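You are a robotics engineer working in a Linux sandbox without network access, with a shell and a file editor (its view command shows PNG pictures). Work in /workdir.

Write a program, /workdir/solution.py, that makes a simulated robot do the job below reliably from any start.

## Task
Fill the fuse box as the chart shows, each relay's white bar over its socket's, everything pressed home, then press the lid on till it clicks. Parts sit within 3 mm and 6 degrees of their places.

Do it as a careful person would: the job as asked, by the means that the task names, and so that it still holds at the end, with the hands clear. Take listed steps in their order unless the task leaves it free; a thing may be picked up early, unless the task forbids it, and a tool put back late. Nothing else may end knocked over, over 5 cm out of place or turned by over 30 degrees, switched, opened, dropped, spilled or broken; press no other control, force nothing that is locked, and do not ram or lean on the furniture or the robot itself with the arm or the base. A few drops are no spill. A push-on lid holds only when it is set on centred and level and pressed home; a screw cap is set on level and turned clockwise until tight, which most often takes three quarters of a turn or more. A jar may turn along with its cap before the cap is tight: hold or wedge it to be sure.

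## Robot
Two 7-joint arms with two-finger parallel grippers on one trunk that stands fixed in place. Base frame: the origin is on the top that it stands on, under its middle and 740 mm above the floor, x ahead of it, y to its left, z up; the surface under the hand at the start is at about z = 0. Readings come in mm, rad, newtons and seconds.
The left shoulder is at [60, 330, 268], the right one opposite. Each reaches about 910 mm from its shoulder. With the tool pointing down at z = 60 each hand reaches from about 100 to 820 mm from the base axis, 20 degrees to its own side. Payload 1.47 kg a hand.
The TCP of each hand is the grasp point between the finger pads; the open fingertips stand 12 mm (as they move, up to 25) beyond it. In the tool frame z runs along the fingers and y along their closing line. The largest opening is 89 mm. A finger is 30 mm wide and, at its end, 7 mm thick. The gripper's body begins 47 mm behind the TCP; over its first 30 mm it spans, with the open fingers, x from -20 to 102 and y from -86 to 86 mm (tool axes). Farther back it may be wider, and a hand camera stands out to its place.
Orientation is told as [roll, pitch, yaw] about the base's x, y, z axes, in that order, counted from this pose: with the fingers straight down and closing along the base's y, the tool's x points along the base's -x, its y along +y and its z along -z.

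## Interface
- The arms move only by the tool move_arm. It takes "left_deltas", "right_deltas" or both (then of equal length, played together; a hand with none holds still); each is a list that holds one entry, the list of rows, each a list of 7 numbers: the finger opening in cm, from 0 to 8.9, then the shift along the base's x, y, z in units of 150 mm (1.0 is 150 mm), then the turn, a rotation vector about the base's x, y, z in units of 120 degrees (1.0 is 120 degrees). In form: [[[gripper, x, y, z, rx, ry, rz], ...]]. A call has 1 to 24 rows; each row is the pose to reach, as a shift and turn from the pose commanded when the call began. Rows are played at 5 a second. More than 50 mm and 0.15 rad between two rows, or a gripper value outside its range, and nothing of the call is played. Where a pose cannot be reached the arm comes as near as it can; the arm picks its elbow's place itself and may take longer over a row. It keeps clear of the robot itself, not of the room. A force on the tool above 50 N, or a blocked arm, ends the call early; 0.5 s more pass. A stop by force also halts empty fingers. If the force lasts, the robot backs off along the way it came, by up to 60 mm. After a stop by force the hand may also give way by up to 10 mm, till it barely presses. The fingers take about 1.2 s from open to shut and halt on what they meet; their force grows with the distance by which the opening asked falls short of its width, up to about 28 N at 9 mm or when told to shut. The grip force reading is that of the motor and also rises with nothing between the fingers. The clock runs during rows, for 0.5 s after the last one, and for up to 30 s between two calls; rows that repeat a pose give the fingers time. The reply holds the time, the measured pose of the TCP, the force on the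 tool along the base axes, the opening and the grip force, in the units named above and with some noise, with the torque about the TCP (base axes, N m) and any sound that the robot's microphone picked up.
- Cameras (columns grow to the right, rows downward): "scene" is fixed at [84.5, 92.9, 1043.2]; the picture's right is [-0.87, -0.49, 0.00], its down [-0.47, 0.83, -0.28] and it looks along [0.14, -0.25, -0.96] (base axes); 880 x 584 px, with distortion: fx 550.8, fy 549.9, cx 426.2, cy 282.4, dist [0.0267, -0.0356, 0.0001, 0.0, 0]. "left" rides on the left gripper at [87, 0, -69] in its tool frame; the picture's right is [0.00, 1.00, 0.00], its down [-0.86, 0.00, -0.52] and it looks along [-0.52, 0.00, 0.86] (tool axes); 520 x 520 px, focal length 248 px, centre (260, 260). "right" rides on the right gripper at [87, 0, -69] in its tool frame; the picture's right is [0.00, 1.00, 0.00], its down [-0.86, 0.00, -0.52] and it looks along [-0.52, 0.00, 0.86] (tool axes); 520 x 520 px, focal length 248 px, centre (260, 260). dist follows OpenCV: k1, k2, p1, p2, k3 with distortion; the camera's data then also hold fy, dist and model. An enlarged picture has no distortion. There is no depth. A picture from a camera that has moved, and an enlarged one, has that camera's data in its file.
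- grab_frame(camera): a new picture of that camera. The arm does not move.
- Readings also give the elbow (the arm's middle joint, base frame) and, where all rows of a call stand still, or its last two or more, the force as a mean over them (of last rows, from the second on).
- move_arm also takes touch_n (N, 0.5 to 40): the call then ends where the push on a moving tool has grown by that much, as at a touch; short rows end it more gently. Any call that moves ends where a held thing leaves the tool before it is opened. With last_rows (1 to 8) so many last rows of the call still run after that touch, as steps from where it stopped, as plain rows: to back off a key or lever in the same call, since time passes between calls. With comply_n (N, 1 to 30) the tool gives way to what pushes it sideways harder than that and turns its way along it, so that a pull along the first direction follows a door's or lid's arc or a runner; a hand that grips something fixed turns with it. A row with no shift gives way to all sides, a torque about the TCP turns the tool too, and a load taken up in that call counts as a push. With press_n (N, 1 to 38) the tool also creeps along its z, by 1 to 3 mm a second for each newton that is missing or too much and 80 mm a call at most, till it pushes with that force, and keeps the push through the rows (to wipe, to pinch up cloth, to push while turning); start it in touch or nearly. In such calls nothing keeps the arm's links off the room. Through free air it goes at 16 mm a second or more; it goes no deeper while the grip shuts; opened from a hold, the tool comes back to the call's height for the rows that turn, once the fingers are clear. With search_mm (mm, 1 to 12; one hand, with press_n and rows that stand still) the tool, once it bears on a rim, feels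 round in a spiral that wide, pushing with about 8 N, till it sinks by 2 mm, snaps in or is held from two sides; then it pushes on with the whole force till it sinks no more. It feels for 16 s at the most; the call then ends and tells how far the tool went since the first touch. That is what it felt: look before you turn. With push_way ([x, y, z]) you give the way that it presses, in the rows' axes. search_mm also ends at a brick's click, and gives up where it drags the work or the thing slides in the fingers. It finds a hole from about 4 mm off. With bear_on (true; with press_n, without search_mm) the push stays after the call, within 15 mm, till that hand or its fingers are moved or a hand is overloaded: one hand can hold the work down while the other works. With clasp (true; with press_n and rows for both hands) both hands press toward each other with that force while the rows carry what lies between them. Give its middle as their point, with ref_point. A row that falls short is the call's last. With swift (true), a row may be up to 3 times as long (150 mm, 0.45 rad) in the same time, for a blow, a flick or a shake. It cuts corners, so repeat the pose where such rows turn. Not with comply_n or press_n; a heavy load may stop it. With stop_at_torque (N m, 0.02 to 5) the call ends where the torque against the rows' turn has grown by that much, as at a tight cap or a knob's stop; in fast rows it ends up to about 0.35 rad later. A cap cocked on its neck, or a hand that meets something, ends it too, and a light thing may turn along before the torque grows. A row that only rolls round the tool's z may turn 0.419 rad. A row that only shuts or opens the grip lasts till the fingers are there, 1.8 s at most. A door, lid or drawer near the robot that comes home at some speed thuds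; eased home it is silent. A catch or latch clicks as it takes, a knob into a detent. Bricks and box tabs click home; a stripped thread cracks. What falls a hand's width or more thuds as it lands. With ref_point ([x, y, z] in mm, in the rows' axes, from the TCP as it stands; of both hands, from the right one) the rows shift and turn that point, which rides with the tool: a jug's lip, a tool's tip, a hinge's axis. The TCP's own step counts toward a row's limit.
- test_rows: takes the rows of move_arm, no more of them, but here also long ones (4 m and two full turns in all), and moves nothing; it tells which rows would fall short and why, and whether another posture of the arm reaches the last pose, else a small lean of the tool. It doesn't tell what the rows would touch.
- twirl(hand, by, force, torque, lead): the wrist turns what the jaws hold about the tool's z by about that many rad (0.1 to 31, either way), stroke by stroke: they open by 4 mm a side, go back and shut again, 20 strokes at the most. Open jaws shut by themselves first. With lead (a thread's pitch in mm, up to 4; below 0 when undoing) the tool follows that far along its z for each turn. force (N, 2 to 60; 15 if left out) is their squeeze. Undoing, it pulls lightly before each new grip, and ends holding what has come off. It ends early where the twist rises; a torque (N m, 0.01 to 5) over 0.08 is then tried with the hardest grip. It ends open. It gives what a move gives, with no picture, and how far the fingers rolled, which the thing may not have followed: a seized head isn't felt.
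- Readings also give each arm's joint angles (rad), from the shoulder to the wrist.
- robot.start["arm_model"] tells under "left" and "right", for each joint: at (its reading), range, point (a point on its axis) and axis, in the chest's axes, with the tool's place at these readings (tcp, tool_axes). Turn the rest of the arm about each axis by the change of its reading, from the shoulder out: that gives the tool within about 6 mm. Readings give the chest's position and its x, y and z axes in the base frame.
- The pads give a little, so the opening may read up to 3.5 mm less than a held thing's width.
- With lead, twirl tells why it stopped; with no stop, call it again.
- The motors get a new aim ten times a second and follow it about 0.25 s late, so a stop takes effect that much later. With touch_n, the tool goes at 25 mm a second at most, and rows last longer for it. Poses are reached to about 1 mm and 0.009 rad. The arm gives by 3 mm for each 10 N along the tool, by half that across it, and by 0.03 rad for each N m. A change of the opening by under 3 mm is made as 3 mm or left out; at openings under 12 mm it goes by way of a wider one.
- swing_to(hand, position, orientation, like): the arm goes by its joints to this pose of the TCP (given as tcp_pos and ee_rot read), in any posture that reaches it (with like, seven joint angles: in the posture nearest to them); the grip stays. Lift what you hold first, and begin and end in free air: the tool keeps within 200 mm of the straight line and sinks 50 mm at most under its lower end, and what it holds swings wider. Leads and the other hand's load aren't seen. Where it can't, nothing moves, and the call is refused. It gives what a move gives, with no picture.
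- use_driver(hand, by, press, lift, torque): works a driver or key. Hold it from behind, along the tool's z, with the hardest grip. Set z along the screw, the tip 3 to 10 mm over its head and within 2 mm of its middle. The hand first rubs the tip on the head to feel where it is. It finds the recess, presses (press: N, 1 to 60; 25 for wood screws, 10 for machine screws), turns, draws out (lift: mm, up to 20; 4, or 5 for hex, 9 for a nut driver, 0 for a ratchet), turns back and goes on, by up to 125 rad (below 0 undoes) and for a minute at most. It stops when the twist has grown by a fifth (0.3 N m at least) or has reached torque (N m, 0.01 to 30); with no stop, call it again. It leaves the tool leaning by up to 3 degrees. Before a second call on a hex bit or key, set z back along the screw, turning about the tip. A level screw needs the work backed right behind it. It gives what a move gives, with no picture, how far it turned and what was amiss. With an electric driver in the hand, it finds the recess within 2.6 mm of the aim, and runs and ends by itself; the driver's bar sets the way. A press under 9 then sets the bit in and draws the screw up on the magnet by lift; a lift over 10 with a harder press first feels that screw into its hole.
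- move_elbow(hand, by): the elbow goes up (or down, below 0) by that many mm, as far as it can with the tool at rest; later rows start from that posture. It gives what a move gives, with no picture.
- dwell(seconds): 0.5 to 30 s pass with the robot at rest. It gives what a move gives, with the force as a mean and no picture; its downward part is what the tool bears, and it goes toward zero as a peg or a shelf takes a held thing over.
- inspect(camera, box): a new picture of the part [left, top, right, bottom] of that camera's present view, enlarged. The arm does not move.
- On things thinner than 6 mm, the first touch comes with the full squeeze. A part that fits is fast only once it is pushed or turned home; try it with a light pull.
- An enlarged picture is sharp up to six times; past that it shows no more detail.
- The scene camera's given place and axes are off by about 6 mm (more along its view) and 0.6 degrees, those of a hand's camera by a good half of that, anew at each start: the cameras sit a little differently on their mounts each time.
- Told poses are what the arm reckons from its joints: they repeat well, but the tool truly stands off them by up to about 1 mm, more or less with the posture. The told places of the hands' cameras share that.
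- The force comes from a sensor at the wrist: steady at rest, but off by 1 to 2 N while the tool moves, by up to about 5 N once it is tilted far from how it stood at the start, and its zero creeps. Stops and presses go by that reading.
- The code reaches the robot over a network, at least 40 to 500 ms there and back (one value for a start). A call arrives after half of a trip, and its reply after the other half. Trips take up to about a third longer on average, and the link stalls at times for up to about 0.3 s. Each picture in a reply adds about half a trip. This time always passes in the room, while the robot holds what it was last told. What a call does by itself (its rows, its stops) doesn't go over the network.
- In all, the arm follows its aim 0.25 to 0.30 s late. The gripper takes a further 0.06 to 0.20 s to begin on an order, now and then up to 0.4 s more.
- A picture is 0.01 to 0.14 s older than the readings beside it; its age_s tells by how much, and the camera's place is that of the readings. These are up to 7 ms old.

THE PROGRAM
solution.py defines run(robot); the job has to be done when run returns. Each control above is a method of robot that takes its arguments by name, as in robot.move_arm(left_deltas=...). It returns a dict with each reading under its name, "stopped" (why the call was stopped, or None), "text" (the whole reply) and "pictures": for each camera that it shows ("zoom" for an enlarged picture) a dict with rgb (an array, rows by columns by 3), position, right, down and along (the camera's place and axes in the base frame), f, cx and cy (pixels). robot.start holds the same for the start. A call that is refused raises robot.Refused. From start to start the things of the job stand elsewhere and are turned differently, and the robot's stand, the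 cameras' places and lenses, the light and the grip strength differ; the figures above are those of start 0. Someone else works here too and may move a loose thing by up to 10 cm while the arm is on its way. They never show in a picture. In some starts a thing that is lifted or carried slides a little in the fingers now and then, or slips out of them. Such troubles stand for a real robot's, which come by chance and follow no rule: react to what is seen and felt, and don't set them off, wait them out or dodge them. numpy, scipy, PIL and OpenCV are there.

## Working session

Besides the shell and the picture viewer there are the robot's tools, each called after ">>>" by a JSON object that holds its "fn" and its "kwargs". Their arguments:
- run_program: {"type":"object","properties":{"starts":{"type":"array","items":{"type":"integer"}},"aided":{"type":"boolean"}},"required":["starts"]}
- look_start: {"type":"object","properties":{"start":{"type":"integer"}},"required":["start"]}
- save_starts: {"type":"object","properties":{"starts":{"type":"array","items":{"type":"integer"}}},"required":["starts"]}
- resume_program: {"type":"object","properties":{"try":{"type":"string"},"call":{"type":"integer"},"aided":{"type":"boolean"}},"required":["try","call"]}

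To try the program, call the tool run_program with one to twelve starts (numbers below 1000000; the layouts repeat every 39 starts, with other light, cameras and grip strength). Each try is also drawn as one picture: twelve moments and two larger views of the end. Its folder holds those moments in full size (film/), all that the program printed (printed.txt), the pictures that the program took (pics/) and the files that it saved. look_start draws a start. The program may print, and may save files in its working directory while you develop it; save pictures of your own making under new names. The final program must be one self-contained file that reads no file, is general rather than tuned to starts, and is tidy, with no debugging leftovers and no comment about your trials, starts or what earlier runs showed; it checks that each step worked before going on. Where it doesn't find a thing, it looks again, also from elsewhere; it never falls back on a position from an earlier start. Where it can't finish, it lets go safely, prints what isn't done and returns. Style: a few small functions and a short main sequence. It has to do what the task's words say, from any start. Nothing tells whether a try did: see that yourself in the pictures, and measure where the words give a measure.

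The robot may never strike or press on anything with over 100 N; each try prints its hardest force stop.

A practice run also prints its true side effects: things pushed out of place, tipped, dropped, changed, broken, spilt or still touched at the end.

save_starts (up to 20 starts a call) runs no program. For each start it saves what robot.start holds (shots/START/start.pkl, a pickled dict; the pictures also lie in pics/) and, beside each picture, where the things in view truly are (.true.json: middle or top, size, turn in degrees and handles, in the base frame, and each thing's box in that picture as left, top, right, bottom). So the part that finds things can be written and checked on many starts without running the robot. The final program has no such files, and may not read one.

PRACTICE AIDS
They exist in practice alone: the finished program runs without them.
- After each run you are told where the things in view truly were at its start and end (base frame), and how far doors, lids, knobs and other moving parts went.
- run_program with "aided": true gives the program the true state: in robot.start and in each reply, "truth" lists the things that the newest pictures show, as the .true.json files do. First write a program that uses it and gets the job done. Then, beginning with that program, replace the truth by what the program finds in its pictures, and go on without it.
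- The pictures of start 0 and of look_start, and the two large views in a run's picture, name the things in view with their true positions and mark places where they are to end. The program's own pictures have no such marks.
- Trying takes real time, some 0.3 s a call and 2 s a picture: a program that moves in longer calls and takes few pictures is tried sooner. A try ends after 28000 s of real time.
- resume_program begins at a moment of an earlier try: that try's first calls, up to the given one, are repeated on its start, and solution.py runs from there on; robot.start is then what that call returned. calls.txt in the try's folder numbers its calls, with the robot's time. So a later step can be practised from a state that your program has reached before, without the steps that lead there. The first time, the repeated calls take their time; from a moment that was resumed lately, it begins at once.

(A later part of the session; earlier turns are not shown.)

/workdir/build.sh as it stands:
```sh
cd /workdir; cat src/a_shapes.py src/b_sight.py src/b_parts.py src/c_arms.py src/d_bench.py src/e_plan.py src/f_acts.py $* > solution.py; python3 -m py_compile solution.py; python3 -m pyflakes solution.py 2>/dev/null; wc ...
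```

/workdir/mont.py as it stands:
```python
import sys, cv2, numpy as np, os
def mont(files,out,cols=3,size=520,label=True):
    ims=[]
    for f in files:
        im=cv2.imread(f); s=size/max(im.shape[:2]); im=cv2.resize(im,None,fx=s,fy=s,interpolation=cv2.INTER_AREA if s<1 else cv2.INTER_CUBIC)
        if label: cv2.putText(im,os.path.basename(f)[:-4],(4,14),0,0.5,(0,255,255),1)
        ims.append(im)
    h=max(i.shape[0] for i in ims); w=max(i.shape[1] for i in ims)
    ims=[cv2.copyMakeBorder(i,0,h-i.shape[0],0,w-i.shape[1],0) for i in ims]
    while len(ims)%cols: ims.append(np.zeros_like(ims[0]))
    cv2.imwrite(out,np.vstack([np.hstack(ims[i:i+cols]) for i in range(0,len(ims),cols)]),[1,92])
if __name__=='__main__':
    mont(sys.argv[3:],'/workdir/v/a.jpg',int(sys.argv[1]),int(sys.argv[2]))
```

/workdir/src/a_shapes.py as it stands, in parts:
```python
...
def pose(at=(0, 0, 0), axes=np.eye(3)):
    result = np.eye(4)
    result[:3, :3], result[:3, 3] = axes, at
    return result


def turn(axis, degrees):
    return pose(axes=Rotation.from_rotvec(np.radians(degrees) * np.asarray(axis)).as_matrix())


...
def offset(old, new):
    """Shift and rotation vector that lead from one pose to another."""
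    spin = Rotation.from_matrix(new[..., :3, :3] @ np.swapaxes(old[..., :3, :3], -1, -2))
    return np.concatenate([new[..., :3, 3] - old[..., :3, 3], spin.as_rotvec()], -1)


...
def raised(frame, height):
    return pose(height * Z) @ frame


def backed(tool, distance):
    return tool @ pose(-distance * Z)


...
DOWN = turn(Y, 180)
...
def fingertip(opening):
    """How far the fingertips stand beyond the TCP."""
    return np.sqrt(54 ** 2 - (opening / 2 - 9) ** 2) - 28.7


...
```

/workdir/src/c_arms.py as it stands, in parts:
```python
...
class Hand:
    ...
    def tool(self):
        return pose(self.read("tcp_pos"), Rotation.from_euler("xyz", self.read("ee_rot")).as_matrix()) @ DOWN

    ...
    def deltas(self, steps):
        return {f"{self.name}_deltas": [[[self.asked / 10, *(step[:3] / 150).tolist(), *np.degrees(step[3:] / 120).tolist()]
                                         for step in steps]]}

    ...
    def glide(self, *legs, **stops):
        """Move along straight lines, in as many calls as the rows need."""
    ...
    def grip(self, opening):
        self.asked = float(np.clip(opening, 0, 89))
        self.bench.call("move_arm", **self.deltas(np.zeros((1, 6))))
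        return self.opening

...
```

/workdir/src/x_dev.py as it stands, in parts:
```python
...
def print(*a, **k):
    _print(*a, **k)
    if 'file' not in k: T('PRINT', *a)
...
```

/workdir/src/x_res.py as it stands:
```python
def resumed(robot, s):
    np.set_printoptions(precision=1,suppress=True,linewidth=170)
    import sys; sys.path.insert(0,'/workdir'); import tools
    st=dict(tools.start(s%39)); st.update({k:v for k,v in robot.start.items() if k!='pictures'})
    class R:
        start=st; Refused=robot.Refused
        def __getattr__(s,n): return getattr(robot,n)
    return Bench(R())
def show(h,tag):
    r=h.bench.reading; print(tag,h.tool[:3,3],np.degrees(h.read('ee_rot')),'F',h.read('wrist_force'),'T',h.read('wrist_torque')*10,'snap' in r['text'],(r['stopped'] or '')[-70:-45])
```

>>> {"fn": "resume_program", "kwargs": {"try": "020_start25", "call": 179, "aided": true}}

```text
start 25: the program ran to its end; ended at 370 s after 24 calls; force stops 0; side effects: fb fuse5 is still touched; picture: runs/021_start25/film.png
truly, at the start (base frame, mm): yellow blade fuse middle [102.0, -143.0, 4.0], turned 119.0 degrees; red blade fuse middle [135.0, -139.0, 4.0], turned -166.0 degrees; green blade fuse middle [12.0, 136.0, 4.0], turned 156.0 degrees; blue blade fuse middle [331.0, -140.0, 4.0], turned 24.0 degrees; orange blade fuse middle [335.0, 115.0, 4.0], turned -40.0 degrees; green blade fuse middle [197.0, 150.0, 25.0], turned -90.0 degrees; white blade fuse middle [117.0, 136.0, 4.0], turned -54.0 degrees; lamp relay middle [328.0, -50.0, 19.0], turned -126.0 degrees; flasher relay middle [86.0, -72.0, 19.0], turned -134.0 degrees; lamp relay middle [337.0, 39.0, 19.0], turned -27.0 degrees; horn relay middle [64.0, 157.0, 19.0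], turned 123.0 degrees; fuse box lid middle [128.0, -502.0, 39.0], turned 8.0 degrees; fuse chart middle [540.0, -177.0, 133.0], turned -106.0 degrees; black wire spool middle [665.0, 140.0, 35.0], turned 90.0 degrees; yellow wire spool middle [685.0, 250.0, 35.0], turned 90.0 degrees; red wire spool middle [670.0, 360.0, 35.0], turned 90.0 degrees
truly, at the end (base frame, mm): green blade fuse middle [12.0, 136.0, 4.0], turned 156.0 degrees; blue blade fuse middle [331.0, -140.0, 4.0], turned 24.0 degrees; orange blade fuse middle [195.0, -217.0, 50.0], turned -90.0 degrees; green blade fuse middle [197.0, 149.0, 32.0], turned -90.0 degrees; white blade fuse middle [117.0, 136.0, 4.0], turned -54.0 degrees; lamp relay middle [257.0, -215.0, 53.0], turned -90.0 degrees; lamp relay middle [257.0, -114.0, 54.0], turned -91.0 degrees; horn relay middle [257.0, -265.0, 53.0], turned -90.0 degrees; fuse box lid middle [128.0, -502.0, 39.0], turned 8.0 degrees
start [197.3 149.8  53.8] [ -0.2  -0.1 -90.7] F [-2.1  0.   0.5] T [-0.3  0.7  0.8] False 
up 0 29.0 [197.4 149.8  53.8] [ -0.3  -0.1 -90.7] F [-3.1  1.4 -2.1] T [0.3 1.  0.6] False 
up 1 29.0 [197.4 149.8  53.8] [ -0.2   0.  -90.7] F [-1.5  4.2 -5.4] T [0.4 0.3 0.7] False 
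up 2 29.0 [197.4 149.8  53.9] [ -0.2   0.  -90.7] F [-1.6  4.1 -4.9] T [0.4 0.2 0.7] False 
[([12.0, 136.0, 4.0], 87), ([197.0, 150.0, 25.0], 0)]
up 3 29.0 [197.5 149.8  54. ] [ -0.3  -0.1 -90.7] F [-2.4  3.9 -6.4] T [0.6 0.5 0.6] False 
up 4 29.0 [197.4 149.7  54.2] [ -0.1   0.  -90.7] F [-1.   6.6 -9.4] T [ 0.8 -0.4  0.7] False 
up 5 29.0 [197.5 149.8  54.3] [ -0.2   0.  -90.7] F [ -1.8   6.  -10.7] T [1.3 0.1 0.5] False 
[([12.0, 136.0, 4.0], 87), ([197.0, 150.0, 26.0], 0)]
up 6 29.0 [197.4 149.4  54.4] [ -0.1   0.  -90.7] F [ -0.1   8.9 -13.8] T [ 1.4 -0.4  0.6] False 
up 7 29.0 [197.4 149.4  54.6] [ -0.1   0.  -90.7] F [ -1.    8.3 -15.2] T [ 2.  -0.1  0.5] False 
up 8 29.0 [197.3 149.5  54.9] [  0.1  -0.1 -90.7] F [ -1.1   8.6 -15.6] T [ 2.1  0.  -0.4] False 
[([12.0, 136.0, 4.0], 87), ([197.0, 150.0, 26.0], 0)]
up 9 29.0 [197.1 149.7  55.5] [  0.2  -0.1 -90.7] F [ -0.4   9.3 -17.2] T [ 2.5  0.3 -0.3] False 
up 10 29.0 [197.  149.6  55.8] [  0.2  -0.1 -90.7] F [ -0.3  10.7 -19.6] T [ 2.4 -0.3 -0.3] False 
up 11 29.0 [197.2 149.4  56. ] [  0.2  -0.1 -90.7] F [  0.2  10.7 -19.6] T [ 2.3  0.3 -0.2] False 
[([12.0, 136.0, 4.0], 87), ([197.0, 150.0, 27.0], 0)]
up 12 29.0 [197.2 149.4  56.4] [  0.2  -0.1 -90.6] F [  0.1  11.7 -21.6] T [ 2.4 -0.3 -0.2] False 
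up 13 29.0 [197.2 149.4  56.8] [  0.3  -0.2 -90.6] F [  0.7  12.8 -24. ] T [ 2.5  0.  -0.1] False 
dwell 29.0 [197.3 149.3  58.2] [  0.2  -0.1 -90.6] F [  0.   10.6 -20.5] T [2.6 0.  0. ] False 
[([12.0, 136.0, 4.0], 87), ([197.0, 149.0, 30.0], 1)]
dwell 29.0 [197.3 149.3  59.7] [  0.2  -0.1 -90.6] F [ -0.7   9.2 -17.7] T [ 2.  -0.1  0.1] False 
[([12.0, 136.0, 4.0], 87), ([197.0, 149.0, 31.0], 1)]
dwell 29.0 [197.1 149.3  60.5] [  0.2  -0.1 -90.6] F [ -1.2   7.7 -15.3] T [ 2.  -0.2  0.1] False 
[([12.0, 136.0, 4.0], 87), ([197.0, 149.0, 32.0], 1)]
```

```bash
cd /workdir; cat > src/x_probe2.py <<'E'
def run(robot):
    b=resumed(robot,25); h=b.hands[1]; h.asked=0; show(h,'start')
    def tr():
        r=robot.grab_frame(camera='right'); print([(t['centre'],t.get('tilt')) for t in r['truth'] if 'green' in t['name']], r['clock'])
    h.glide((raised(h.tool,16),8),touch_n=10); show(h,'lift')
    for k in range(8):
        b.reading=robot.move_arm(**h.deltas(np.zeros((24,6))),press_n=26,push_way=[0,0,1],comply_n=1.5); show(h,f'pull {k} {h.opening}'); tr()
        if h.tool[2,3]>75: break
    print(b.reading['text'][-300:])
E
sh build.sh src/x_res.py src/x_probe2.py
```

```text
1573 solution.py
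```

>>> {"fn": "resume_program", "kwargs": {"try": "020_start25", "call": 179, "aided": true}}

```text
start 25: the program crashed; ended at 339 s after 3 calls; force stops 0; side effects: fb fuse5 is still touched; picture: runs/022_start25/film.png
truly, at the start (base frame, mm): yellow blade fuse middle [102.0, -143.0, 4.0], turned 119.0 degrees; red blade fuse middle [135.0, -139.0, 4.0], turned -166.0 degrees; green blade fuse middle [12.0, 136.0, 4.0], turned 156.0 degrees; blue blade fuse middle [331.0, -140.0, 4.0], turned 24.0 degrees; orange blade fuse middle [335.0, 115.0, 4.0], turned -40.0 degrees; green blade fuse middle [197.0, 150.0, 25.0], turned -90.0 degrees; white blade fuse middle [117.0, 136.0, 4.0], turned -54.0 degrees; lamp relay middle [328.0, -50.0, 19.0], turned -126.0 degrees; flasher relay middle [86.0, -72.0, 19.0], turned -134.0 degrees; lamp relay middle [337.0, 39.0, 19.0], turned -27.0 degrees; horn relay middle [64.0, 157.0, 19.0], turned 123.0 degrees; fuse box lid middle [128.0, -502.0, 39.0], turned 8.0 degrees; fuse chart middle [540.0, -177.0, 133.0], turned -106.0 degrees; black wire spool middle [665.0, 140.0, 35.0], turned 90.0 degrees; yellow wire spool middle [685.0, 250.0, 35.0], turned 90.0 degrees; red wire spool middle [670.0, 360.0, 35.0], turned 90.0 degrees
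truly, at the end (base frame, mm): green blade fuse middle [12.0, 136.0, 4.0], turned 156.0 degrees; blue blade fuse middle [331.0, -140.0, 4.0], turned 24.0 degrees; orange blade fuse middle [195.0, -217.0, 50.0], turned -90.0 degrees; green blade fuse middle [197.0, 150.0, 27.0], turned -90.0 degrees; white blade fuse middle [117.0, 136.0, 4.0], turned -54.0 degrees; lamp relay middle [257.0, -215.0, 53.0], turned -90.0 degrees; horn relay middle [257.0, -265.0, 53.0], turned -90.0 degrees; fuse box lid middle [128.0, -502.0, 39.0], turned 8.0 degrees; notebook middle [610.0, 730.0, 7.0], turned -102.0 degrees
start [197.3 149.8  53.8] [ -0.2  -0.1 -90.7] F [-2.1  0.   0.5] T [-0.3  0.7  0.8] False 
lift [197.3 149.8  53.8] [ -0.2  -0.1 -90.7] F [-1.4  0.5 -0.1] T [-0.3  0.1  1. ] False ommanded pose now lies on
pull 0 29.0 [196.9 149.7  55.6] [  0.2  -0.3 -90.8] F [  1.3  -1.5 -24.5] T [-1.  -0.5  0.9] False 
Traceback (most recent call last):
  File "solution.py", line 1571, in run
    b.reading=robot.move_arm(**h.deltas(np.zeros((24,6))),press_n=26,push_way=[0,0,1],comply_n=1.5); show(h,f'pull {k} {h.opening}'); tr()
                                                                                                                                      ~~^^
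  File "solution.py", line 1568, in tr
    r=robot.grab_frame(camera='right'); print([(t['centre'],t.get('tilt')) for t in r['truth'] if 'green' in t['name']], r['clock'])
                                                                                                                         ~^^^^^^^^^
KeyError: 'clock'
```

```bash
cd /workdir; sed -i "s/, r\['clock'\])/, b.reading['clock'])/" src/x_probe2.py; sh build.sh src/x_res.py src/x_probe2.py
```

```text
1573 solution.py
```

>>> {"fn": "resume_program", "kwargs": {"try": "020_start25", "call": 179, "aided": true}}

```text
start 25: the program ran to its end; ended at 372 s after 15 calls; force stops 0; side effects: fb fuse5 is still touched; picture: runs/023_start25/film.png
truly, at the start (base frame, mm): yellow blade fuse middle [102.0, -143.0, 4.0], turned 119.0 degrees; red blade fuse middle [135.0, -139.0, 4.0], turned -166.0 degrees; green blade fuse middle [12.0, 136.0, 4.0], turned 156.0 degrees; blue blade fuse middle [331.0, -140.0, 4.0], turned 24.0 degrees; orange blade fuse middle [335.0, 115.0, 4.0], turned -40.0 degrees; green blade fuse middle [197.0, 150.0, 25.0], turned -90.0 degrees; white blade fuse middle [117.0, 136.0, 4.0], turned -54.0 degrees; lamp relay middle [328.0, -50.0, 19.0], turned -126.0 degrees; flasher relay middle [86.0, -72.0, 19.0], turned -134.0 degrees; lamp relay middle [337.0, 39.0, 19.0], turned -27.0 degrees; horn relay middle [64.0, 157.0, 19.0], turned 123.0 degrees; fuse box lid middle [128.0, -502.0, 39.0], turned 8.0 degrees; fuse chart middle [540.0, -177.0, 133.0], turned -106.0 degrees; black wire spool middle [665.0, 140.0, 35.0], turned 90.0 degrees; yellow wire spool middle [685.0, 250.0, 35.0], turned 90.0 degrees; red wire spool middle [670.0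, 360.0, 35.0], turned 90.0 degrees
truly, at the end (base frame, mm): red blade fuse middle [135.0, -139.0, 4.0], turned -166.0 degrees; green blade fuse middle [12.0, 136.0, 4.0], turned 156.0 degrees; green blade fuse middle [197.0, 153.0, 126.0], turned -90.0 degrees; white blade fuse middle [117.0, 136.0, 4.0], turned -54.0 degrees; flasher relay middle [257.0, -164.0, 54.0], turned -90.0 degrees; lamp relay middle [257.0, -114.0, 54.0], turned -91.0 degrees; fuse box lid middle [128.0, -502.0, 39.0], turned 8.0 degrees; notebook middle [610.0, 730.0, 7.0], turned -102.0 degrees
start [197.3 149.8  53.8] [ -0.2  -0.1 -90.7] F [-2.1  0.   0.5] T [-0.3  0.7  0.8] False 
lift [197.3 149.8  53.8] [ -0.2  -0.1 -90.7] F [-1.4  0.5 -0.1] T [-0.3  0.1  1. ] False ommanded pose now lies on
pull 0 29.0 [196.9 149.7  55.6] [  0.2  -0.3 -90.8] F [  1.3  -1.5 -24.5] T [-1.  -0.5  0.9] False 
[([12.0, 136.0, 4.0], 87), ([197.0, 150.0, 27.0], 0)] 339.2
pull 1 29.0 [197.2 149.8  57.2] [  0.1  -0.5 -90.8] F [  1.    0.3 -25.6] T [ 0.1 -0.5  0.5] False 
[([12.0, 136.0, 4.0], 87), ([197.0, 150.0, 28.0], 0)] 344.7
pull 2 29.0 [196.9 149.6  58.9] [  0.1  -0.5 -90.8] F [  1.4   0.3 -25.7] T [ 0.  -0.6  0.4] False 
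[([12.0, 136.0, 4.0], 87), ([197.0, 150.0, 30.0], 0)] 350.2
pull 3 29.0 [197.  149.7  60.6] [  0.1  -0.3 -90.7] F [ -1.4  -1.  -25. ] T [-0.8  0.3  0.1] False 
[([12.0, 136.0, 4.0], 87), ([197.0, 150.0, 32.0], 0)] 355.7
pull 4 29.0 [197.  149.4  62.3] [  0.3  -0.2 -90.7] F [  1.7   0.2 -25.7] T [-0.4 -0.3  0.1] False 
[([12.0, 136.0, 4.0], 87), ([197.0, 150.0, 33.0], 0)] 361.2
pull 5 29.0 [196.7 149.5  64.1] [  0.4  -0.2 -90.7] F [  1.4  -0.3 -24.9] T [-0.5 -1.1  0.1] False 
[([12.0, 136.0, 4.0], 87), ([197.0, 150.0, 35.0], 1)] 366.7
pull 6 29.0 [197.3 153.  155. ] [  0.2   0.  -90.7] F [-0.1  0.4 -0.1] T [-0.5 -0.2 -0.1] False 
[([12.0, 136.0, 4.0], 87), ([197.0, 153.0, 126.0], 1)] 372.1
g: 29.0
right_finger_force: 28.2
right_joint angles: [1.948, 0.237, -0.689, 2.03, 0.183, 0.934, -0.394]
right_elbow: [51.0, -216.9, 542.9]
right joints allow a turn about the tool's z of: [3.84, -2.793]
chest position: [0.2, 0.0, 267.9]
chest axes: [[1.0, 0.0, 0.0], [0.0, 1.0, 0.0], [0.0, 0.0, 1.0]]
```

```bash
cd /workdir
tail -42 runs/020_start20/trace.txt | cut -c1-170 | grep -v "white fuse\|merit -"; echo; tail -75 runs/020_start0/trace.txt | cut -c1-170| grep -v "white fuse\|merit -"
```

```text
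[227 441s] plan the red fuse pass right [366.   12.4  26.5] [-26.4  -3.   -0. ] open 42 w 29.1 cost 2.4 0.1s
[229 445s]  move right {'touch_n': 6} [366.8  12.1  27. ] F [ 0.4 -0.3  0.1] open 40.9  []
[230 449s]  grip right 28.8 27.6 [ 0.1 -0.6  0.2]
[231 452s]   meeting [380.  -21.3 192.4] [ 90. -45.   0.] [90.  45.   0.2] 0.2s
[235 461s]   in hand right [-6.5  0.8 23. ] change [-0.2  0.8 -0.8 -0.2 -0.4  0.1] 0.79 vs red blade fuse [-1.  -0.7  0.9] tilt 45
[237 463s]  move left {'touch_n': 8} [379.7  26.1 207. ] F [0.1 1.4 0.3] open 42.5  []
[238 466s]  grip left 29.1 27.7 [1.  1.2 0.3]
[244 478s]   in hand left [-0.7  0.5 38.2] change [-1.  -0.4  1.6 -0.1  0.8 -0.2] 0.79 vs red blade fuse [-0.1  0.3 -1.1] tilt 1
[245 478s]   box corr [ 0.5 -1.  -0.1] [-0.4  0.1  0. ]
[247 481s]  move left {'press_n': 12, 'comply_n': 1.5} [ 245.6 -187.1   87.4] F [-0.2  1.5  9.8] open 29.1  []
[248 484s]  move left {'press_n': 23, 'comply_n': 1.5} [ 245.6 -187.3   82. ] F [-1.1  2.4 22. ] open 29.1  ['heard: snap']
[251 490s] plan the green fuse pass right [194.2 180.6  26.5] [-102.2    3.    -0. ] open 42 w 29.1 cost 3.6 0.3s
[256 500s]   recognise the green fuse [197.1 199.7   4.2] [78.3 87.  -0. ] merit 124 0.82 0.8s vs green blade fuse [-1.1  0.7 -0.1] tilt 87
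[256 500s] plan the green fuse pass right [193.3 181.4  26.5] [-101.7    3.     0. ] open 42 w 29.1 cost 2.1 0.1s
[258 503s]  move right {'touch_n': 6} [193.5 180.6  25.7] F [ 0.2 -0.1 -0.7] open 40.9  []
[259 507s]  grip right 28.8 27.8 [ 0.1 -0.2 -0.3]
[260 510s]   meeting [380.4 -21.6 191. ] [-90.  45.   0.] [-90.  -45.    0.1] 0.1s
[264 519s]   in hand right [ 8.5 -0.2 23.8] change [ 1.   0.2  0.8  0.  -1.7  0.3] 0.71 vs green blade fuse [-0.4  2.7  0.5] tilt 45
[266 521s]  move left {'touch_n': 8} [381.6  26.5 203.9] F [0.2 1.3 0.3] open 42.5  []
[267 524s]  grip left 29.1 28.2 [-0.7  1.4  0.5]
[273 535s]   in hand left [-1.2 -0.2 36.5] change [-1.3 -0.1  2.2  0.4  0.4  0.2] 0.83 vs green blade fuse [ 0.4 -0.2 -0.3] tilt 1
[274 535s]   box corr [ 0.1 -0.7  0.1] [-0.4  0.1  0. ]
[276 538s]  move left {'press_n': 12, 'comply_n': 1.5} [ 246.1 -292.9   86.4] F [-0.8  2.6 11.2] open 29.1  []
[277 540s]  move left {'press_n': 23, 'comply_n': 1.5} [ 245.5 -292.2   81.3] F [-0.4  1.  20.6] open 29.1  ['heard: snap']
[280 547s] plan the blue fuse pass left [ 155.3 -219.1   26.5] [141.7   3.   -0. ] open 35 w 29.1 cost 11.4 0.3s
[282 550s] PRINT Setback: the left arm can't get down to the blue fuse
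[282 550s] plan the blue fuse pass left [ 155.3 -219.1   26.5] [-38.3  -3.    0. ] open 35 w 29.1 cost 11.0 0.2s
[286 558s] PRINT Setback: the left arm can't get down to the blue fuse
[286 558s] plan the blue fuse shift left [ 173.  -233.1   25.2] [-38.3  -0.   -0. ] open 42 w 29.1 cost 16.5 0.9s
[288 561s] PRINT Setback: the left arm can't get down to the blue fuse
[288 561s] plan the blue fuse shift left [ 173.  -233.1   25.2] [141.7  -0.    0. ] open 42 w 29.1 cost 16.9 0.8s
[292 571s] PRINT Setback: the left arm can't get down to the blue fuse
[292 571s] plan the blue fuse shift left [ 166.3 -228.8   25.2] [156.7  -0.    0. ] open 47 w 34.4 cost 19.2 1.0s
[296 575s]   recognise the blue fuse [ 170.  -231.     4.2] [-38.2  87.    0. ] merit 120 0.82 1.1s vs blue blade fuse [ 0.2 -0.2 -0.1] tilt 87
[296 575s] plan the blue fuse shift left [ 166.5 -229.2   25.2] [156.8  -0.    0. ] open 47 w 34.4 cost 19.2 0.5s
[298 579s]  move left {'touch_n': 6} [ 166.3 -228.7   40.7] F [0.2 0.7 0.2] open 47.1  []
[299 583s] PRINT Setback: the fingers got no proper hold of the blue fuse
[303 587s]   recognise the blue fuse [ 169.2 -230.8    4.2] [-38.4  87.    0. ] merit 129 0.81 1.1s vs blue blade fuse [-0.6 -0.  -0.1] tilt 87
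[303 587s] plan the blue fuse shift left [ 165.6 -229.    25.2] [-23.4  -0.    0. ] open 47 w 34.4 cost 20.0 1.6s
[306 597s] PRINT Setback: the left arm can't get down to the blue fuse
[307 601s] PRINT Not done: the blue fuse, the orange fuse, the lid
[307 601s] PRINT real 803 cpu 90

[237 516s]   box corr [-0.4  0.4  0. ] [-0.   0.1  0. ]
[239 519s]  move left {'press_n': 12, 'comply_n': 1.5} [ 245.1 -184.8   86.6] F [-1.3  1.3 10.9] open 29.1  []
[240 521s]  move left {'press_n': 23, 'comply_n': 1.5} [ 245.  -185.3   81.2] F [-1.8  1.9 21.8] open 29.1  ['heard: snap']
[243 528s] plan the green fuse shift left [  70.8 -189.4   25.2] [-139.1   -0.     0. ] open 42 w 29.1 cost 17.5 1.4s
[248 535s]   recognise the green fuse [  67.8 -192.     4.2] [41. 87. -0.] merit 121 0.84 0.8s vs green blade fuse [ 0.2 -0.  -0.1] tilt 87
[248 535s] plan the green fuse shift left [  70.8 -189.4   25.2] [-139.   -0.    0.] open 42 w 29.1 cost 16.7 0.4s
[250 538s]  move left {'touch_n': 6} [  71.1 -189.5   24.8] F [-0.6 -0.1  0.4] open 42.2  []
[251 542s]  grip left 29.1 27.5 [-0.5 -0.2  0.4]
[255 549s]  move left {'touch_n': 3} [400.2 -33.8  25.3] F [-0.6  0.   0.2] open 29.1  []
[257 555s] plan the green fuse pass left [398.6 -56.7  26.5] [85.7 -2.9  0. ] open 42 w 29.1 cost 2.6 0.1s
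[261 561s]   recognise the green fuse [400.5 -37.8   4.2] [85.8 87.   0. ] merit 135 0.87 0.8s vs green blade fuse [ 0.1  0.2 -0.1] tilt 87
[261 561s] plan the green fuse pass left [399.1 -56.4  26.5] [85.8 -3.   0. ] open 42 w 29.1 cost 2.1 0.1s
[263 564s]  move left {'touch_n': 6} [398.8 -57.2  26.7] F [-0.6  0.1  0.1] open 42.2  []
[264 568s]  grip left 28.8 27.9 [-0.7  0.1  0.3]
[265 571s]   meeting [379.9  22.2 191.3] [-90. -45.  -0.] [-89.4  45.    0.4] 0.1s
[269 579s]   in hand left [-7.8  0.9 22.6] change [-0.   0.8 -1.1 -0.1 -0.2 -0.3] 0.80 vs green blade fuse [0.7 0.5 1.3] tilt 45
[271 581s]  move right {'touch_n': 8} [380.3 -24.3 205.9] F [-0.3 -2.3 -0.3] open 40.6  []
[272 584s]  grip right 29.1 27.9 [ 0.6 -2.3 -0.4]
[275 593s]   refused swing_to right [ 246.5 -294.4  160. ] from [array([438. , 713.4, 332.3]), array([379.8, -23.6, 205.9])] swing_to was refused: it found no way there; 
[279 600s]   in hand right [-2.4 -0.4 36.3] change [-2.  -1.1  1.5 -0.1  1.5 -0. ] 0.82 vs green blade fuse [-0.4  0.7 -0.5] tilt 1
[280 600s]   box corr [-0.7 -0.5  0.1] [-0.   0.  -0.1]
[282 603s]  move right {'press_n': 12, 'comply_n': 1.5} [ 244.8 -296.4   86. ] F [-1.6  0.1 11.1] open 29.1  []
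[283 605s]  move right {'press_n': 23, 'comply_n': 1.5} [ 244.8 -296.2   80.4] F [-1.   0.2 21.4] open 29.1  ['heard: snap']
[286 612s] plan the green fuse shift left [ 291.8 -106.4   27.1] [75.9 -0.   0. ] open 47 w 34.3 cost 20.0 2.8s
[292 627s]   recognise the green fuse [ 291.7 -106.9    7.1] [-121.3   73.5   -2.8] merit 116 0.84 10.3s vs green blade fuse [0.5 0.3 0.4] tilt 75
[292 627s] plan the green fuse shift left [ 291.8 -106.9   28.1] [76.4 -0.   0. ] open 47 w 34.2 cost 20.6 0.8s
[294 639s]  move left {'touch_n': 6} [ 291.3 -106.8   27.9] F [-0.7 -0.1  0.2] open 46.7  []
[296 645s]  grip left 29.4 5.8 [-0.8  0.   0.6]
[300 651s]  move left {'touch_n': 3} [398.  -42.2  29.5] F [-0.9 -0.3  0.1] open 29.1  []
[302 656s] plan the green fuse shift left [401.3 -37.   28. ] [61.3 15.   0. ] open 42 w 29.2 cost 15.2 0.9s
[306 661s]   recognise the green fuse [398.2 -42.5   4.2] [-104.   87.    0.] merit 132 0.86 0.8s vs green blade fuse [ 0.7  0.4 -0.1] tilt 87
[306 661s] plan the green fuse pass left [402.7 -24.4  26.5] [-104.   -3.    0.] open 42 w 29.1 cost 8.1 0.1s
[311 670s]   recognise the green fuse [398.2 -42.4   4.2] [-103.8   87.    -0. ] merit 125 0.84 0.8s vs green blade fuse [ 0.6  0.5 -0.1] tilt 87
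[311 670s] plan the green fuse pass left [402.6 -24.3  26.5] [-103.8   -3.    -0. ] open 42 w 29.1 cost 2.3 0.1s
[313 673s]  move left {'touch_n': 6} [402.  -24.   26.5] F [-0.6 -0.2  0. ] open 43.2  []
[314 677s]  grip left 28.8 27.9 [-0.7 -0.1  0.2]
[315 680s]   meeting [379.1  21.4 191.5] [-90.  -45.1  -0. ] [-89.8  45.1  -0. ] 0.1s
[319 686s]   in hand left [-8.6  0.6 22.5] change [-1.7 -0.3 -0.8 -0.  -0.2 -0. ] 0.82 vs green blade fuse [ 0.9 -0.1  1.9] tilt 46
[321 688s]  move right {'touch_n': 8} [381.1 -25.4 205.8] F [-0.2 -2.4 -0.4] open 42.2  []
[322 692s]  grip right 29.1 27.7 [-2.2 -4.   0. ]
[325 700s]   refused swing_to right [ 246.  -212.1  160. ] from [array([437.7, 713.6, 331.6]), array([380.7, -25.2, 206. ])] swing_to was refused: it found no way there; 
[325 700s]   refused swing_to right [474.8 -92.5 219.8] from [array([437.7, 713.6, 331.6]), array([380.7, -25.2, 206. ])] swing_to was refused: it found no way there; not
[330 709s]   in hand right [-1.8 -0.4 39.7] change [-2.3 -0.6  5.4  0.1 -1.3 -0. ] 0.80 vs green blade fuse [ 0.  0. -0.] tilt 0
[331 709s]   box corr [-0.3 -0.8  0.2] [-0.   0.1 -0. ]
[333 712s]  move right {'press_n': 12, 'comply_n': 1.5} [ 245.4 -214.2   90.4] F [-1.9 -1.3 11.4] open 29.1  []
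[334 714s]  move right {'press_n': 23, 'comply_n': 1.5} [ 245.1 -214.1   83.8] F [-1.7  0.3 20.7] open 29.1  ['heard: snap']
[337 722s] plan the yellow fuse shift left [ 183.1 -284.8   25.2] [165.2  -0.    0. ] open 40 w 34.4 cost 51.1 18.2s
[342 751s]   recognise the yellow fuse [ 183.1 -284.7    4.2] [-0.1 87.   0. ] merit 123 0.82 1.2s vs yellow blade fuse [-0.   0.4 -0.1] tilt 87
[342 751s] plan the yellow fuse shift left [ 186.9 -285.9   25.2] [164.9  -0.    0. ] open 40 w 34.4 cost 48.3 10.1s
[344 765s]  move left {'touch_n': 6} [ 186.3 -286.5   32.8] F [-1.   0.4  1.2] open 40.0 the force on the tool changed by as much []
[345 768s] PRINT Setback: the fingers got no proper hold of the yellow fuse
[349 772s]   recognise the yellow fuse [ 183.2 -284.     4.2] [-0.2 87.   0. ] merit 133 0.83 1.2s vs yellow blade fuse [ 0.1  1.  -0.1] tilt 87
[349 772s] plan the yellow fuse shift left [ 177.2 -278.5   27.8] [89.8 15.  -0. ] open 40 w 34.4 cost 50.0 19.3s
[352 798s] PRINT Setback: the left arm can't get down to the yellow fuse
[352 798s] plan the yellow fuse shift left [ 177.2 -278.5   27.8] [-90.2 -15.    0. ] open 40 w 34.4 cost 50.4 19.7s
[355 828s] PRINT Setback: the left arm can't get down to the yellow fuse
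[355 828s] plan the orange fuse shift left [ 172.7 -321.1   27.8] [-161.  -15.    0.] open 43 w 34.4 cost 54.4 21.6s
[360 856s]   recognise the orange fuse [ 173.7 -320.2    4.2] [ 3.4 87.  -0. ] merit 117 0.84 1.4s vs orange blade fuse [-0.4  0.4 -0.1] tilt 87
[360 856s] plan the orange fuse shift left [ 171.4 -320.7   27.8] [-161.6  -15.     0. ] open 47 w 34.4 cost 45.4 9.8s
[362 869s]  move left {'touch_n': 6} [ 171.8 -319.6   33.3] F [-0.8 -0.5  0.1] open 46.7 the force on the tool changed by as much []
[363 873s] PRINT Setback: the fingers got no proper hold of the orange fuse
[367 877s]   recognise the orange fuse [ 173.7 -319.7    4.2] [ 3.2 87.   0. ] merit 137 0.84 1.2s vs orange blade fuse [-0.4  1.  -0.1] tilt 87
[367 877s] plan the orange fuse shift left [ 171.4 -320.2   27.8] [-161.8  -15.     0. ] open 47 w 34.4 cost 61.6 19.8s
[371 903s]   recognise the orange fuse [ 173.5 -320.3    4.2] [ 3.5 87.  -0. ] merit 119 0.85 1.3s vs orange blade fuse [-0.6  0.4 -0.1] tilt 87
[371 903s] plan the orange fuse shift left [ 171.2 -320.7   27.8] [-161.5  -15.     0. ] open 47 w 34.4 cost 58.7 9.1s
[373 916s]  move left {'touch_n': 6} [ 173.  -320.8   32.9] F [-1.   0.1  0.3] open 46.7 the force on the tool changed by as much []
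[374 919s] PRINT Setback: the fingers got no proper hold of the orange fuse
[378 924s]   recognise the orange fuse [ 173.7 -319.7    4.2] [ 3.2 87.   0. ] merit 139 0.84 1.1s vs orange blade fuse [-0.4  1.  -0.1] tilt 87
[378 924s] plan the yellow fuse shift left [ 183.1 -284.3   25.2] [164.8  -0.    0. ] open 40 w 34.4 cost 64.1 18.7s
[382 948s]   recognise the yellow fuse [ 184.3 -286.2    4.2] [ 1. 87.  0.] merit 126 0.84 1.2s vs yellow blade fuse [ 0.2  0.6 -0.1] tilt 87
[382 948s] plan the yellow fuse shift left [ 184.2 -286.5   25.2] [166.   0.   0.] open 43 w 34.4 cost 63.9 10.3s
[384 962s]  move left {'touch_n': 6} [ 184.6 -286.5   32.6] F [-0.8 -0.2  0.3] open 42.9 the force on the tool changed by as much []
[385 966s] PRINT Setback: the fingers got no proper hold of the yellow fuse
[387 972s] PRINT Not done: the yellow fuse, the orange fuse, the lid
[387 972s] PRINT real 1362 cpu 318
```

```bash
cd /workdir; python3 - <<'E'
import cv2, glob
ims=[]
for r,crop in (('020_start20',None),('020_start0',None),('020_start6',None)):
    f=sorted(glob.glob(f'runs/{r}/film/*.png'))[-1]; im=cv2.imread(f); print(im.shape)
E
ls runs/020_start6/*rec.jpg | tail -5; ls runs/020_start0/*rec.jpg | tail -12;  ls runs/020_start20/*rec.jpg | tail -5
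```

```text
(400, 640, 3)
(400, 640, 3)
(400, 640, 3)
runs/020_start6/o0244_rec.jpg
runs/020_start6/o0277_rec.jpg
runs/020_start6/o0290_rec.jpg
runs/020_start6/o0319_rec.jpg
runs/020_start6/o0332_rec.jpg
runs/020_start0/o0248_rec.jpg
runs/020_start0/o0261_rec.jpg
runs/020_start0/o0292_rec.jpg
runs/020_start0/o0306_rec.jpg
runs/020_start0/o0311_rec.jpg
runs/020_start0/o0342_rec.jpg
runs/020_start0/o0349_rec.jpg
runs/020_start0/o0360_rec.jpg
runs/020_start0/o0367_rec.jpg
runs/020_start0/o0371_rec.jpg
runs/020_start0/o0378_rec.jpg
runs/020_start0/o0382_rec.jpg
runs/020_start20/o0196_rec.jpg
runs/020_start20/o0227_rec.jpg
runs/020_start20/o0256_rec.jpg
runs/020_start20/o0296_rec.jpg
runs/020_start20/o0303_rec.jpg
```

```bash
cd /workdir; grep -n "green fuse" runs/020_start6/trace.txt | grep -v "merit -" | cut -c1-170 | head; python3 mont.py 3 520 runs/020_start0/o0342_rec.jpg runs/020_start0/o0360_rec.jpg runs/020_start20/o0296_rec.jpg runs/020_start0/film/11*.png runs/020_start20/film/11*.png runs/020_start6/film/11*.png
```

```text
4:[36 76s]   recognise the green fuse [107.3 -22.3   4.2] [99.3 87.   0. ] merit 141 0.84 0.7s vs green blade fuse [ 0.3  0.7 -0.1] tilt 87
17:[49 76s]   recognise the green fuse [ 203.4 -285.6   25.1] [ 0.5  8.7 33. ] merit 84 0.74 8.1s vs green blade fuse [-1.4 -0.3  0.1] tilt 35
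127:[273 596s] plan the green fuse shift left [109.  -32.7  27.8] [ 99.3 -15.    0. ] open 42 w 29.1 cost 21.5 4.1s
128:[277 604s]   recognise the green fuse [106.2 -21.7   4.2] [100.1  87.    0. ] merit 124 0.84 0.8s vs green blade fuse [-0.7  1.3 -0.1] tilt 87
129:[277 604s] plan the green fuse shift left [108.1 -32.   27.8] [100.1 -15.    0. ] open 42 w 29.1 cost 21.1 0.6s
133:[286 625s] plan the green fuse pass left [389.8  26.5  26.5] [55.3 -3.  -0.1] open 42 w 29.1 cost 2.2 0.1s
134:[290 628s]   recognise the green fuse [400.5  41.3   4.2] [55.2 87.  -0. ] merit 128 0.83 0.8s vs green blade fuse [-0.   1.3 -0.1] tilt 87
135:[290 628s] plan the green fuse pass left [389.8  26.   26.5] [55.2 -3.  -0. ] open 42 w 29.1 cost 2.3 0.1s
169:[361 777s] PRINT Setback: there is no way to grip the green fuse
170:[361 777s] PRINT Setback: there is no way to grip the green fuse
```

View /workdir/v/a.jpg

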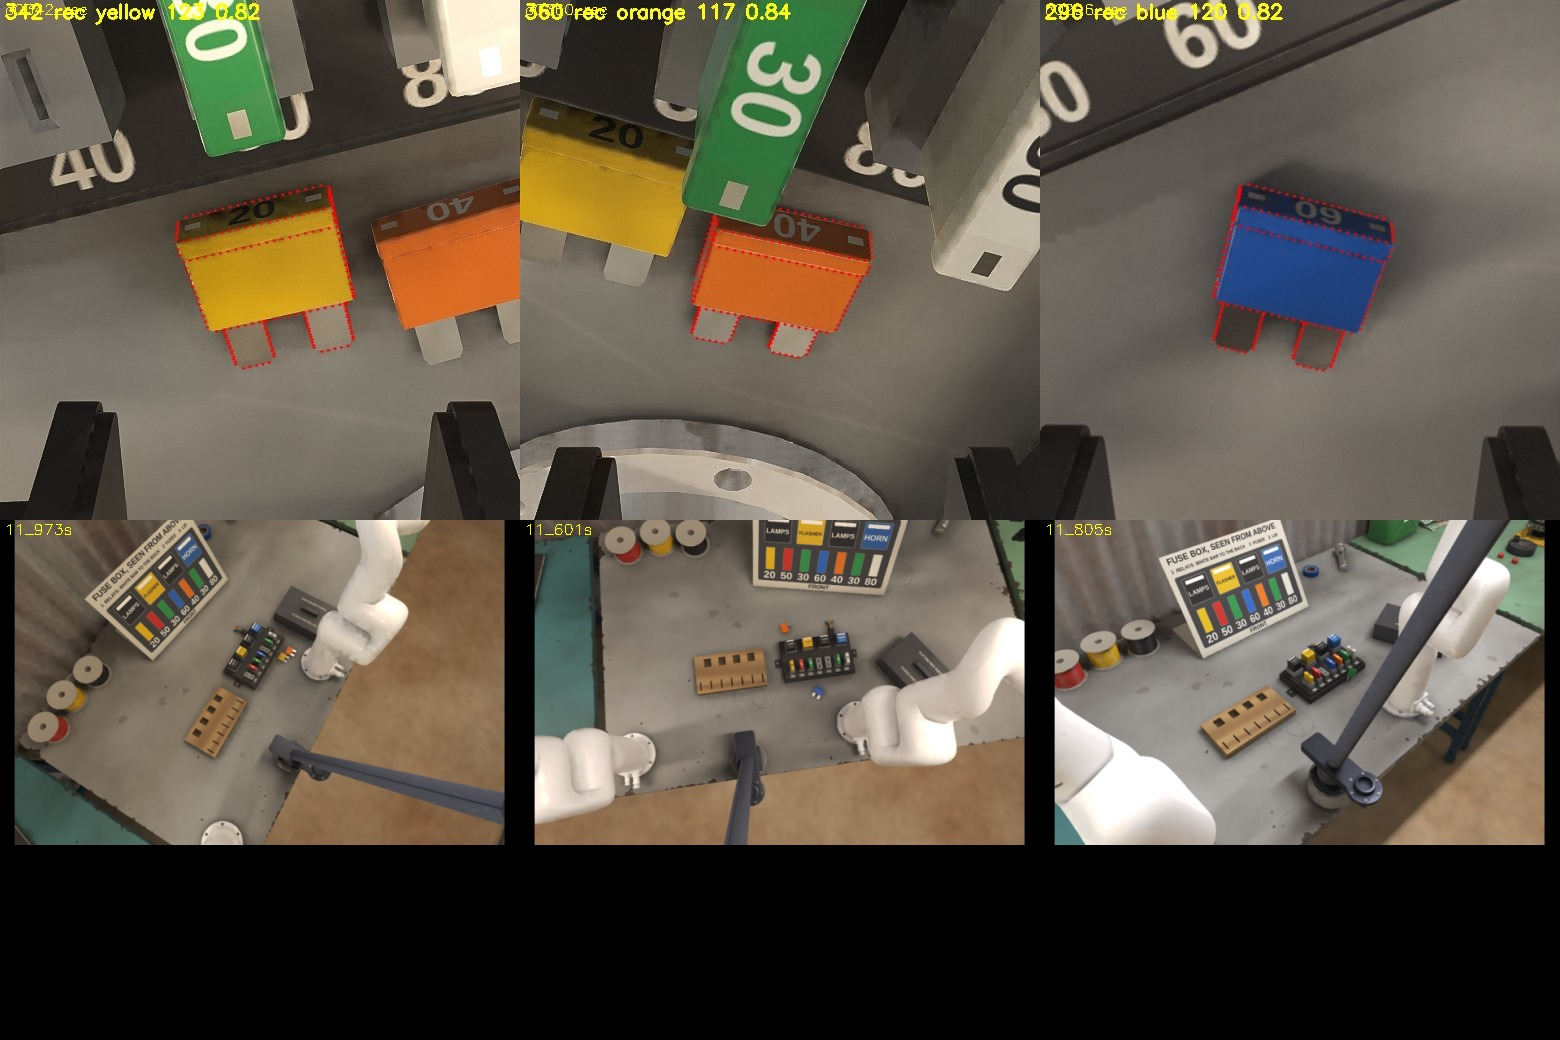

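```bash
cd /workdir; cat src/x_probe.py; sed -n 294,299p runs/020_start20/calls.txt; cat > src/x_probe2.py <<'E'
def run(robot):
    b=resumed(robot,20); h=b.hands[0]; show(h,'start'); print(h.opening, h.angles, h.other.angles)
    base=h.other.arm.pivots[0]*(1,1,0)
    def test(tool):
        r=robot.test_rows(**h.deltas(offset(h.tool,np.array([raised(tool,60),tool]))))
        return r['text']
    for op in (47,35,0):
        h.asked=op
        print(op,test(pose((166.5,-229.2,25.2))@turn(Z,156.8)@DOWN)[:600])
    for op in (47,35,0):
        h.grip(op)
        print('actual',op,test(pose((166.5,-229.2,25.2))@turn(Z,156.8)@DOWN)[:600])
        print('actual',op,test(pose((173,-233.1,25.2))@turn(Z,141.7)@DOWN)[:600])
E
sh build.sh src/x_res.py src/x_probe2.py
```

```text
def run(robot):
    np.set_printoptions(precision=1,suppress=True,linewidth=170)
    b=Bench(robot); left,right=b.hands; out=[]
    print(right.rest_tool[:3,3], right.rest_tool[:3,2])
    right.retire()
    def test(h,tools,tag):
        rows=[]
        for t in tools:
            st=offset(h.tool,t); rows.append([h.asked/10,*(st[:3]/150),*np.degrees(st[3:]/120)])
        try: txt=robot.test_rows(**{h.name+'_deltas':[[list(map(float,r)) for r in rows]]})['text']
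        except robot.Refused as e: txt='REF '+str(e)
        out.append(dict(tag=tag,hand=h.name,tools=tools,q=(left.angles,right.angles),text=txt,op=h.asked))
    for op in (89,42):
      left.grip(op)
      for name,c,angs,r0,r1 in (('other',(60,-330),(0,45,100),230,70),('own',(60,330),(45,0,-45,-100),260,70),('post',(0,0),(-60,0,60),200,55)):
        for ang in angs:
            u=turn(Z,ang)[:3,0]
            for yaw in (0,90,180) if op==42 else (90,):
                for lean in ((0,15,30) if op==42 and yaw!=90 else (0,)):
                    R=turn(np.cross(Z,u),lean)@turn(Z,ang+yaw)@DOWN
                    T=[backed(pose(np.r_[c,5]+r*u)@R,24) for r in (r0,r1)]
                    try: left.go(raised(T[0],110),alone=True)
                    except Setback as e: print(name,ang,yaw,lean,str(e)[:28]); continue
                    test(left,T,(name,op,ang,yaw,lean,r1))
    pickle.dump(out,open('probe.pkl','wb'))
294 573.4 s test_rows
295 574.8 s move_arm
296 575.0 s inspect
297 578.9 s move_arm
298 581.7 s move_arm
299 582.6 s move_arm
1577 solution.py
```

>>> {"fn": "resume_program", "kwargs": {"try": "020_start20", "call": 296, "aided": true}}

```text
start 20: the program ran to its end; ended at 581 s after 12 calls; force stops 0; side effects: none; picture: runs/024_start20/film.png
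truly, at the start (base frame, mm): yellow blade fuse middle [413.0, -77.0, 4.0], turned -145.0 degrees; red blade fuse middle [378.0, 6.0, 4.0], turned -27.0 degrees; green blade fuse middle [141.0, 119.0, 4.0], turned 150.0 degrees; blue blade fuse middle [165.0, -227.0, 4.0], turned -38.0 degrees; orange blade fuse middle [383.0, -164.0, 4.0], turned 97.0 degrees; green blade fuse middle [197.0, 193.0, 4.0], turned 78.0 degrees; white blade fuse middle [160.0, 9.0, 4.0], turned 77.0 degrees; lamp relay middle [467.0, 82.0, 19.0], turned 8.0 degrees; flasher relay middle [160.0, -78.0, 19.0], turned -80.0 degrees; lamp relay middle [376.0, -362.0, 14.0], turned 46.0 degrees; horn relay middle [379.0, -216.0, 19.0], turned 101.0 degrees; fuse box lid middle [175.0, -527.0, 39.0], turned 31.0 degrees; fuse chart middle [588.0, -306.0, 133.0], turned -103.0 degrees; black wire spool middle [715.0, 90.0, 35.0], turned 90.0 degrees
truly, at the end (base frame, mm): yellow blade fuse middle [245.0, -159.0, 50.0], turned -90.0 degrees; red blade fuse middle [245.0, -186.0, 50.0], turned 90.0 degrees; blue blade fuse middle [165.0, -227.0, 4.0], turned -38.0 degrees; orange blade fuse middle [383.0, -164.0, 4.0], turned 97.0 degrees; green blade fuse middle [245.0, -294.0, 50.0], turned 90.0 degrees; lamp relay middle [307.0, -164.0, 54.0], turned -90.0 degrees; flasher relay middle [307.0, -214.0, 54.0], turned -90.0 degrees; lamp relay middle [307.0, -264.0, 54.0], turned -90.0 degrees; horn relay middle [306.0, -314.0, 54.0], turned -90.0 degrees; fuse box lid middle [175.0, -527.0, 39.0], turned 31.0 degrees; torch middle [700.0, -760.0, 22.0], turned -40.0 degrees; fuse chart middle [588.0, -306.0, 133.0], turned -103.0 degrees; insulating tape middle [710.0, -600.0,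 10.0], turned -90.0 degrees
start [ 166.4 -229.    90.1] [ -0.3   0.2 157. ] F [ 0.1  0.8 -0.1] T [-1.4  0.1  0.1] False 
47.1 [ 1.4  0.5 -0.1  1.8  0.   0.9  1. ] [ 1.5 -0.3 -2.1  1.5 -0.3  1.5 -2. ]
47 left hand would fall short: row 2 (row 2: the arm would meet the robot's body; short by 16.0 mm and 0.0 rad; no clear posture reaches the last pose from here; it does with the tool turned by [-0.244, -0.105, 0.0] rad about the base axes)
35 left hand would fall short: row 2 (row 2: the arm would meet the robot's body; short by 16.0 mm and 0.0 rad; no clear posture reaches the last pose from here; it does with the tool turned by [-0.244, -0.105, 0.0] rad about the base axes)
0 left hand would fall short: row 2 (row 2: the arm would meet the robot's body; short by 16.0 mm and 0.0 rad; no clear posture reaches the last pose from here; it does with the tool turned by [-0.244, -0.105, 0.0] rad about the base axes)
actual 47 left hand would fall short: row 2 (row 2: the arm would meet the robot's body; short by 17.0 mm and 0.0 rad; no clear posture reaches the last pose from here; it does with the tool turned by [-0.244, -0.105, 0.0] rad about the base axes)
actual 47 left hand would fall short: row 2 (row 2: the arm would meet the robot's body; short by 20.0 mm and 0.0 rad; no clear posture reaches the last pose from here; it does with the tool turned by [-0.262, -0.035, 0.0] rad about the base axes)
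actual 35 every row is in reach
actual 35 every row is in reach
actual 0 every row is in reach
actual 0 every row is in reach
```

```bash
cd /workdir; cat > src/x_probe2.py <<'E'
def run(robot):
    b=resumed(robot,20); h=b.hands[0]; show(h,'start')
    def tr():
        r=robot.grab_frame(camera='left'); t=[t for t in r['truth'] if 'blue blade' in t['name']]; print([(t['centre'],t['yaw'],t.get('tilt')) for t in t], b.reading['clock']); return t[0]
    h.grip(0); print(h.opening, fingertip(0))
    at=np.array([170,-231,7.5])
    for force,lean,way in ((3,0,(0,50,0)),(6,0,(-10,40,0)),(3,20,(0,40,0))):
        tool=backed(pose(at)@turn(Z,156.8)@turn(X,lean)@DOWN,fingertip(0))
        h.glide((raised(tool,15),20)); h.glide((raised(tool,-3),4),touch_n=2); show(h,'touch'); t0=tr()
        end=pose(way)@h.tool
        h.glide((end,4),press_n=force,push_way=[0,0,-1]); show(h,'dragged')
        h.glide((raised(h.tool,50),10)); t1=tr()
        at=at+np.array(t1['centre'])-np.array(t0['centre'])
E
sh build.sh src/x_res.py src/x_probe2.py
```

```text
1577 solution.py
```

>>> {"fn": "resume_program", "kwargs": {"try": "020_start20", "call": 296, "aided": true}}

```text
start 20: the program ran to its end; ended at 603 s after 19 calls; force stops 0; side effects: none; picture: runs/025_start20/film.png
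truly, at the start (base frame, mm): yellow blade fuse middle [413.0, -77.0, 4.0], turned -145.0 degrees; red blade fuse middle [378.0, 6.0, 4.0], turned -27.0 degrees; green blade fuse middle [141.0, 119.0, 4.0], turned 150.0 degrees; blue blade fuse middle [165.0, -227.0, 4.0], turned -38.0 degrees; orange blade fuse middle [383.0, -164.0, 4.0], turned 97.0 degrees; green blade fuse middle [197.0, 193.0, 4.0], turned 78.0 degrees; white blade fuse middle [160.0, 9.0, 4.0], turned 77.0 degrees; lamp relay middle [467.0, 82.0, 19.0], turned 8.0 degrees; flasher relay middle [160.0, -78.0, 19.0], turned -80.0 degrees; lamp relay middle [376.0, -362.0, 14.0], turned 46.0 degrees; horn relay middle [379.0, -216.0, 19.0], turned 101.0 degrees; fuse box lid middle [175.0, -527.0, 39.0], turned 31.0 degrees; fuse chart middle [588.0, -306.0, 133.0], turned -103.0 degrees; black wire spool middle [715.0, 90.0, 35.0], turned 90.0 degrees
truly, at the end (base frame, mm): yellow blade fuse middle [245.0, -159.0, 50.0], turned -90.0 degrees; red blade fuse middle [245.0, -186.0, 50.0], turned 90.0 degrees; green blade fuse middle [245.0, -213.0, 50.0], turned 90.0 degrees; blue blade fuse middle [147.0, -94.0, 4.0], turned -41.0 degrees; orange blade fuse middle [383.0, -164.0, 4.0], turned 97.0 degrees; green blade fuse middle [245.0, -294.0, 50.0], turned 90.0 degrees; white blade fuse middle [245.0, -321.0, 50.0], turned 90.0 degrees; lamp relay middle [307.0, -164.0, 54.0], turned -90.0 degrees; flasher relay middle [307.0, -214.0, 54.0], turned -90.0 degrees; lamp relay middle [307.0, -264.0, 54.0], turned -90.0 degrees; horn relay middle [306.0, -314.0, 54.0], turned -90.0 degrees; fuse box lid middle [175.0, -527.0, 39.0], turned 31.0 degrees; torch middle [700.0, -760.0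, 22.0], turned -40.0 degrees; insulating tape middle [710.0, -600.0, 10.0], turned -90.0 degrees
start [ 166.4 -229.    90.1] [ -0.3   0.2 157. ] F [ 0.1  0.8 -0.1] T [-1.4  0.1  0.1] False 
0.0 24.54471804789655
touch [ 170.2 -231.1   33.3] [  0.1  -0.3 157. ] F [0.2 0.6 0.7] T [-1.1  0.4  0.2] False ommanded pose now lies on
[([165.0, -227.0, 4.0], 155.0, 90)] 580.3
dragged [ 170.3 -180.6   33.4] [  0.2  -0.3 157. ] F [ 0.3 -0.4  2.7] T [-1.2  0.3  0.1] False 
[([161.0, -176.0, 4.0], -40.0, 87)] 585.9
touch [ 166.7 -181.    33.3] [ -0.1   0.1 157. ] F [0.4 0.6 0.7] T [-1.1  0.5  0.1] False ommanded pose now lies on
[([161.0, -175.0, 4.0], -40.0, 90)] 589.2
dragged [ 156.9 -143.3   33.4] [  0.3   0.4 157. ] F [ 0.8 -1.1  5.4] T [-1.7  0.5  0. ] False 
[([150.0, -135.0, 4.0], -40.0, 87)] 594.4
touch [ 158.8 -133.    33.3] [ 19.8  -0.1 156.7] F [0.5 0.8 0.5] T [-1.2  0.6  0.1] False ommanded pose now lies on
[([150.0, -135.0, 4.0], -40.0, 90)] 597.9
dragged [158.2 -93.   33.1] [ 20.    0.1 156.7] F [ 0.4 -0.1  2.8] T [-1.5  1.  -0.1] False 
[([147.0, -94.0, 4.0], -41.0, 87)] 602.9
```

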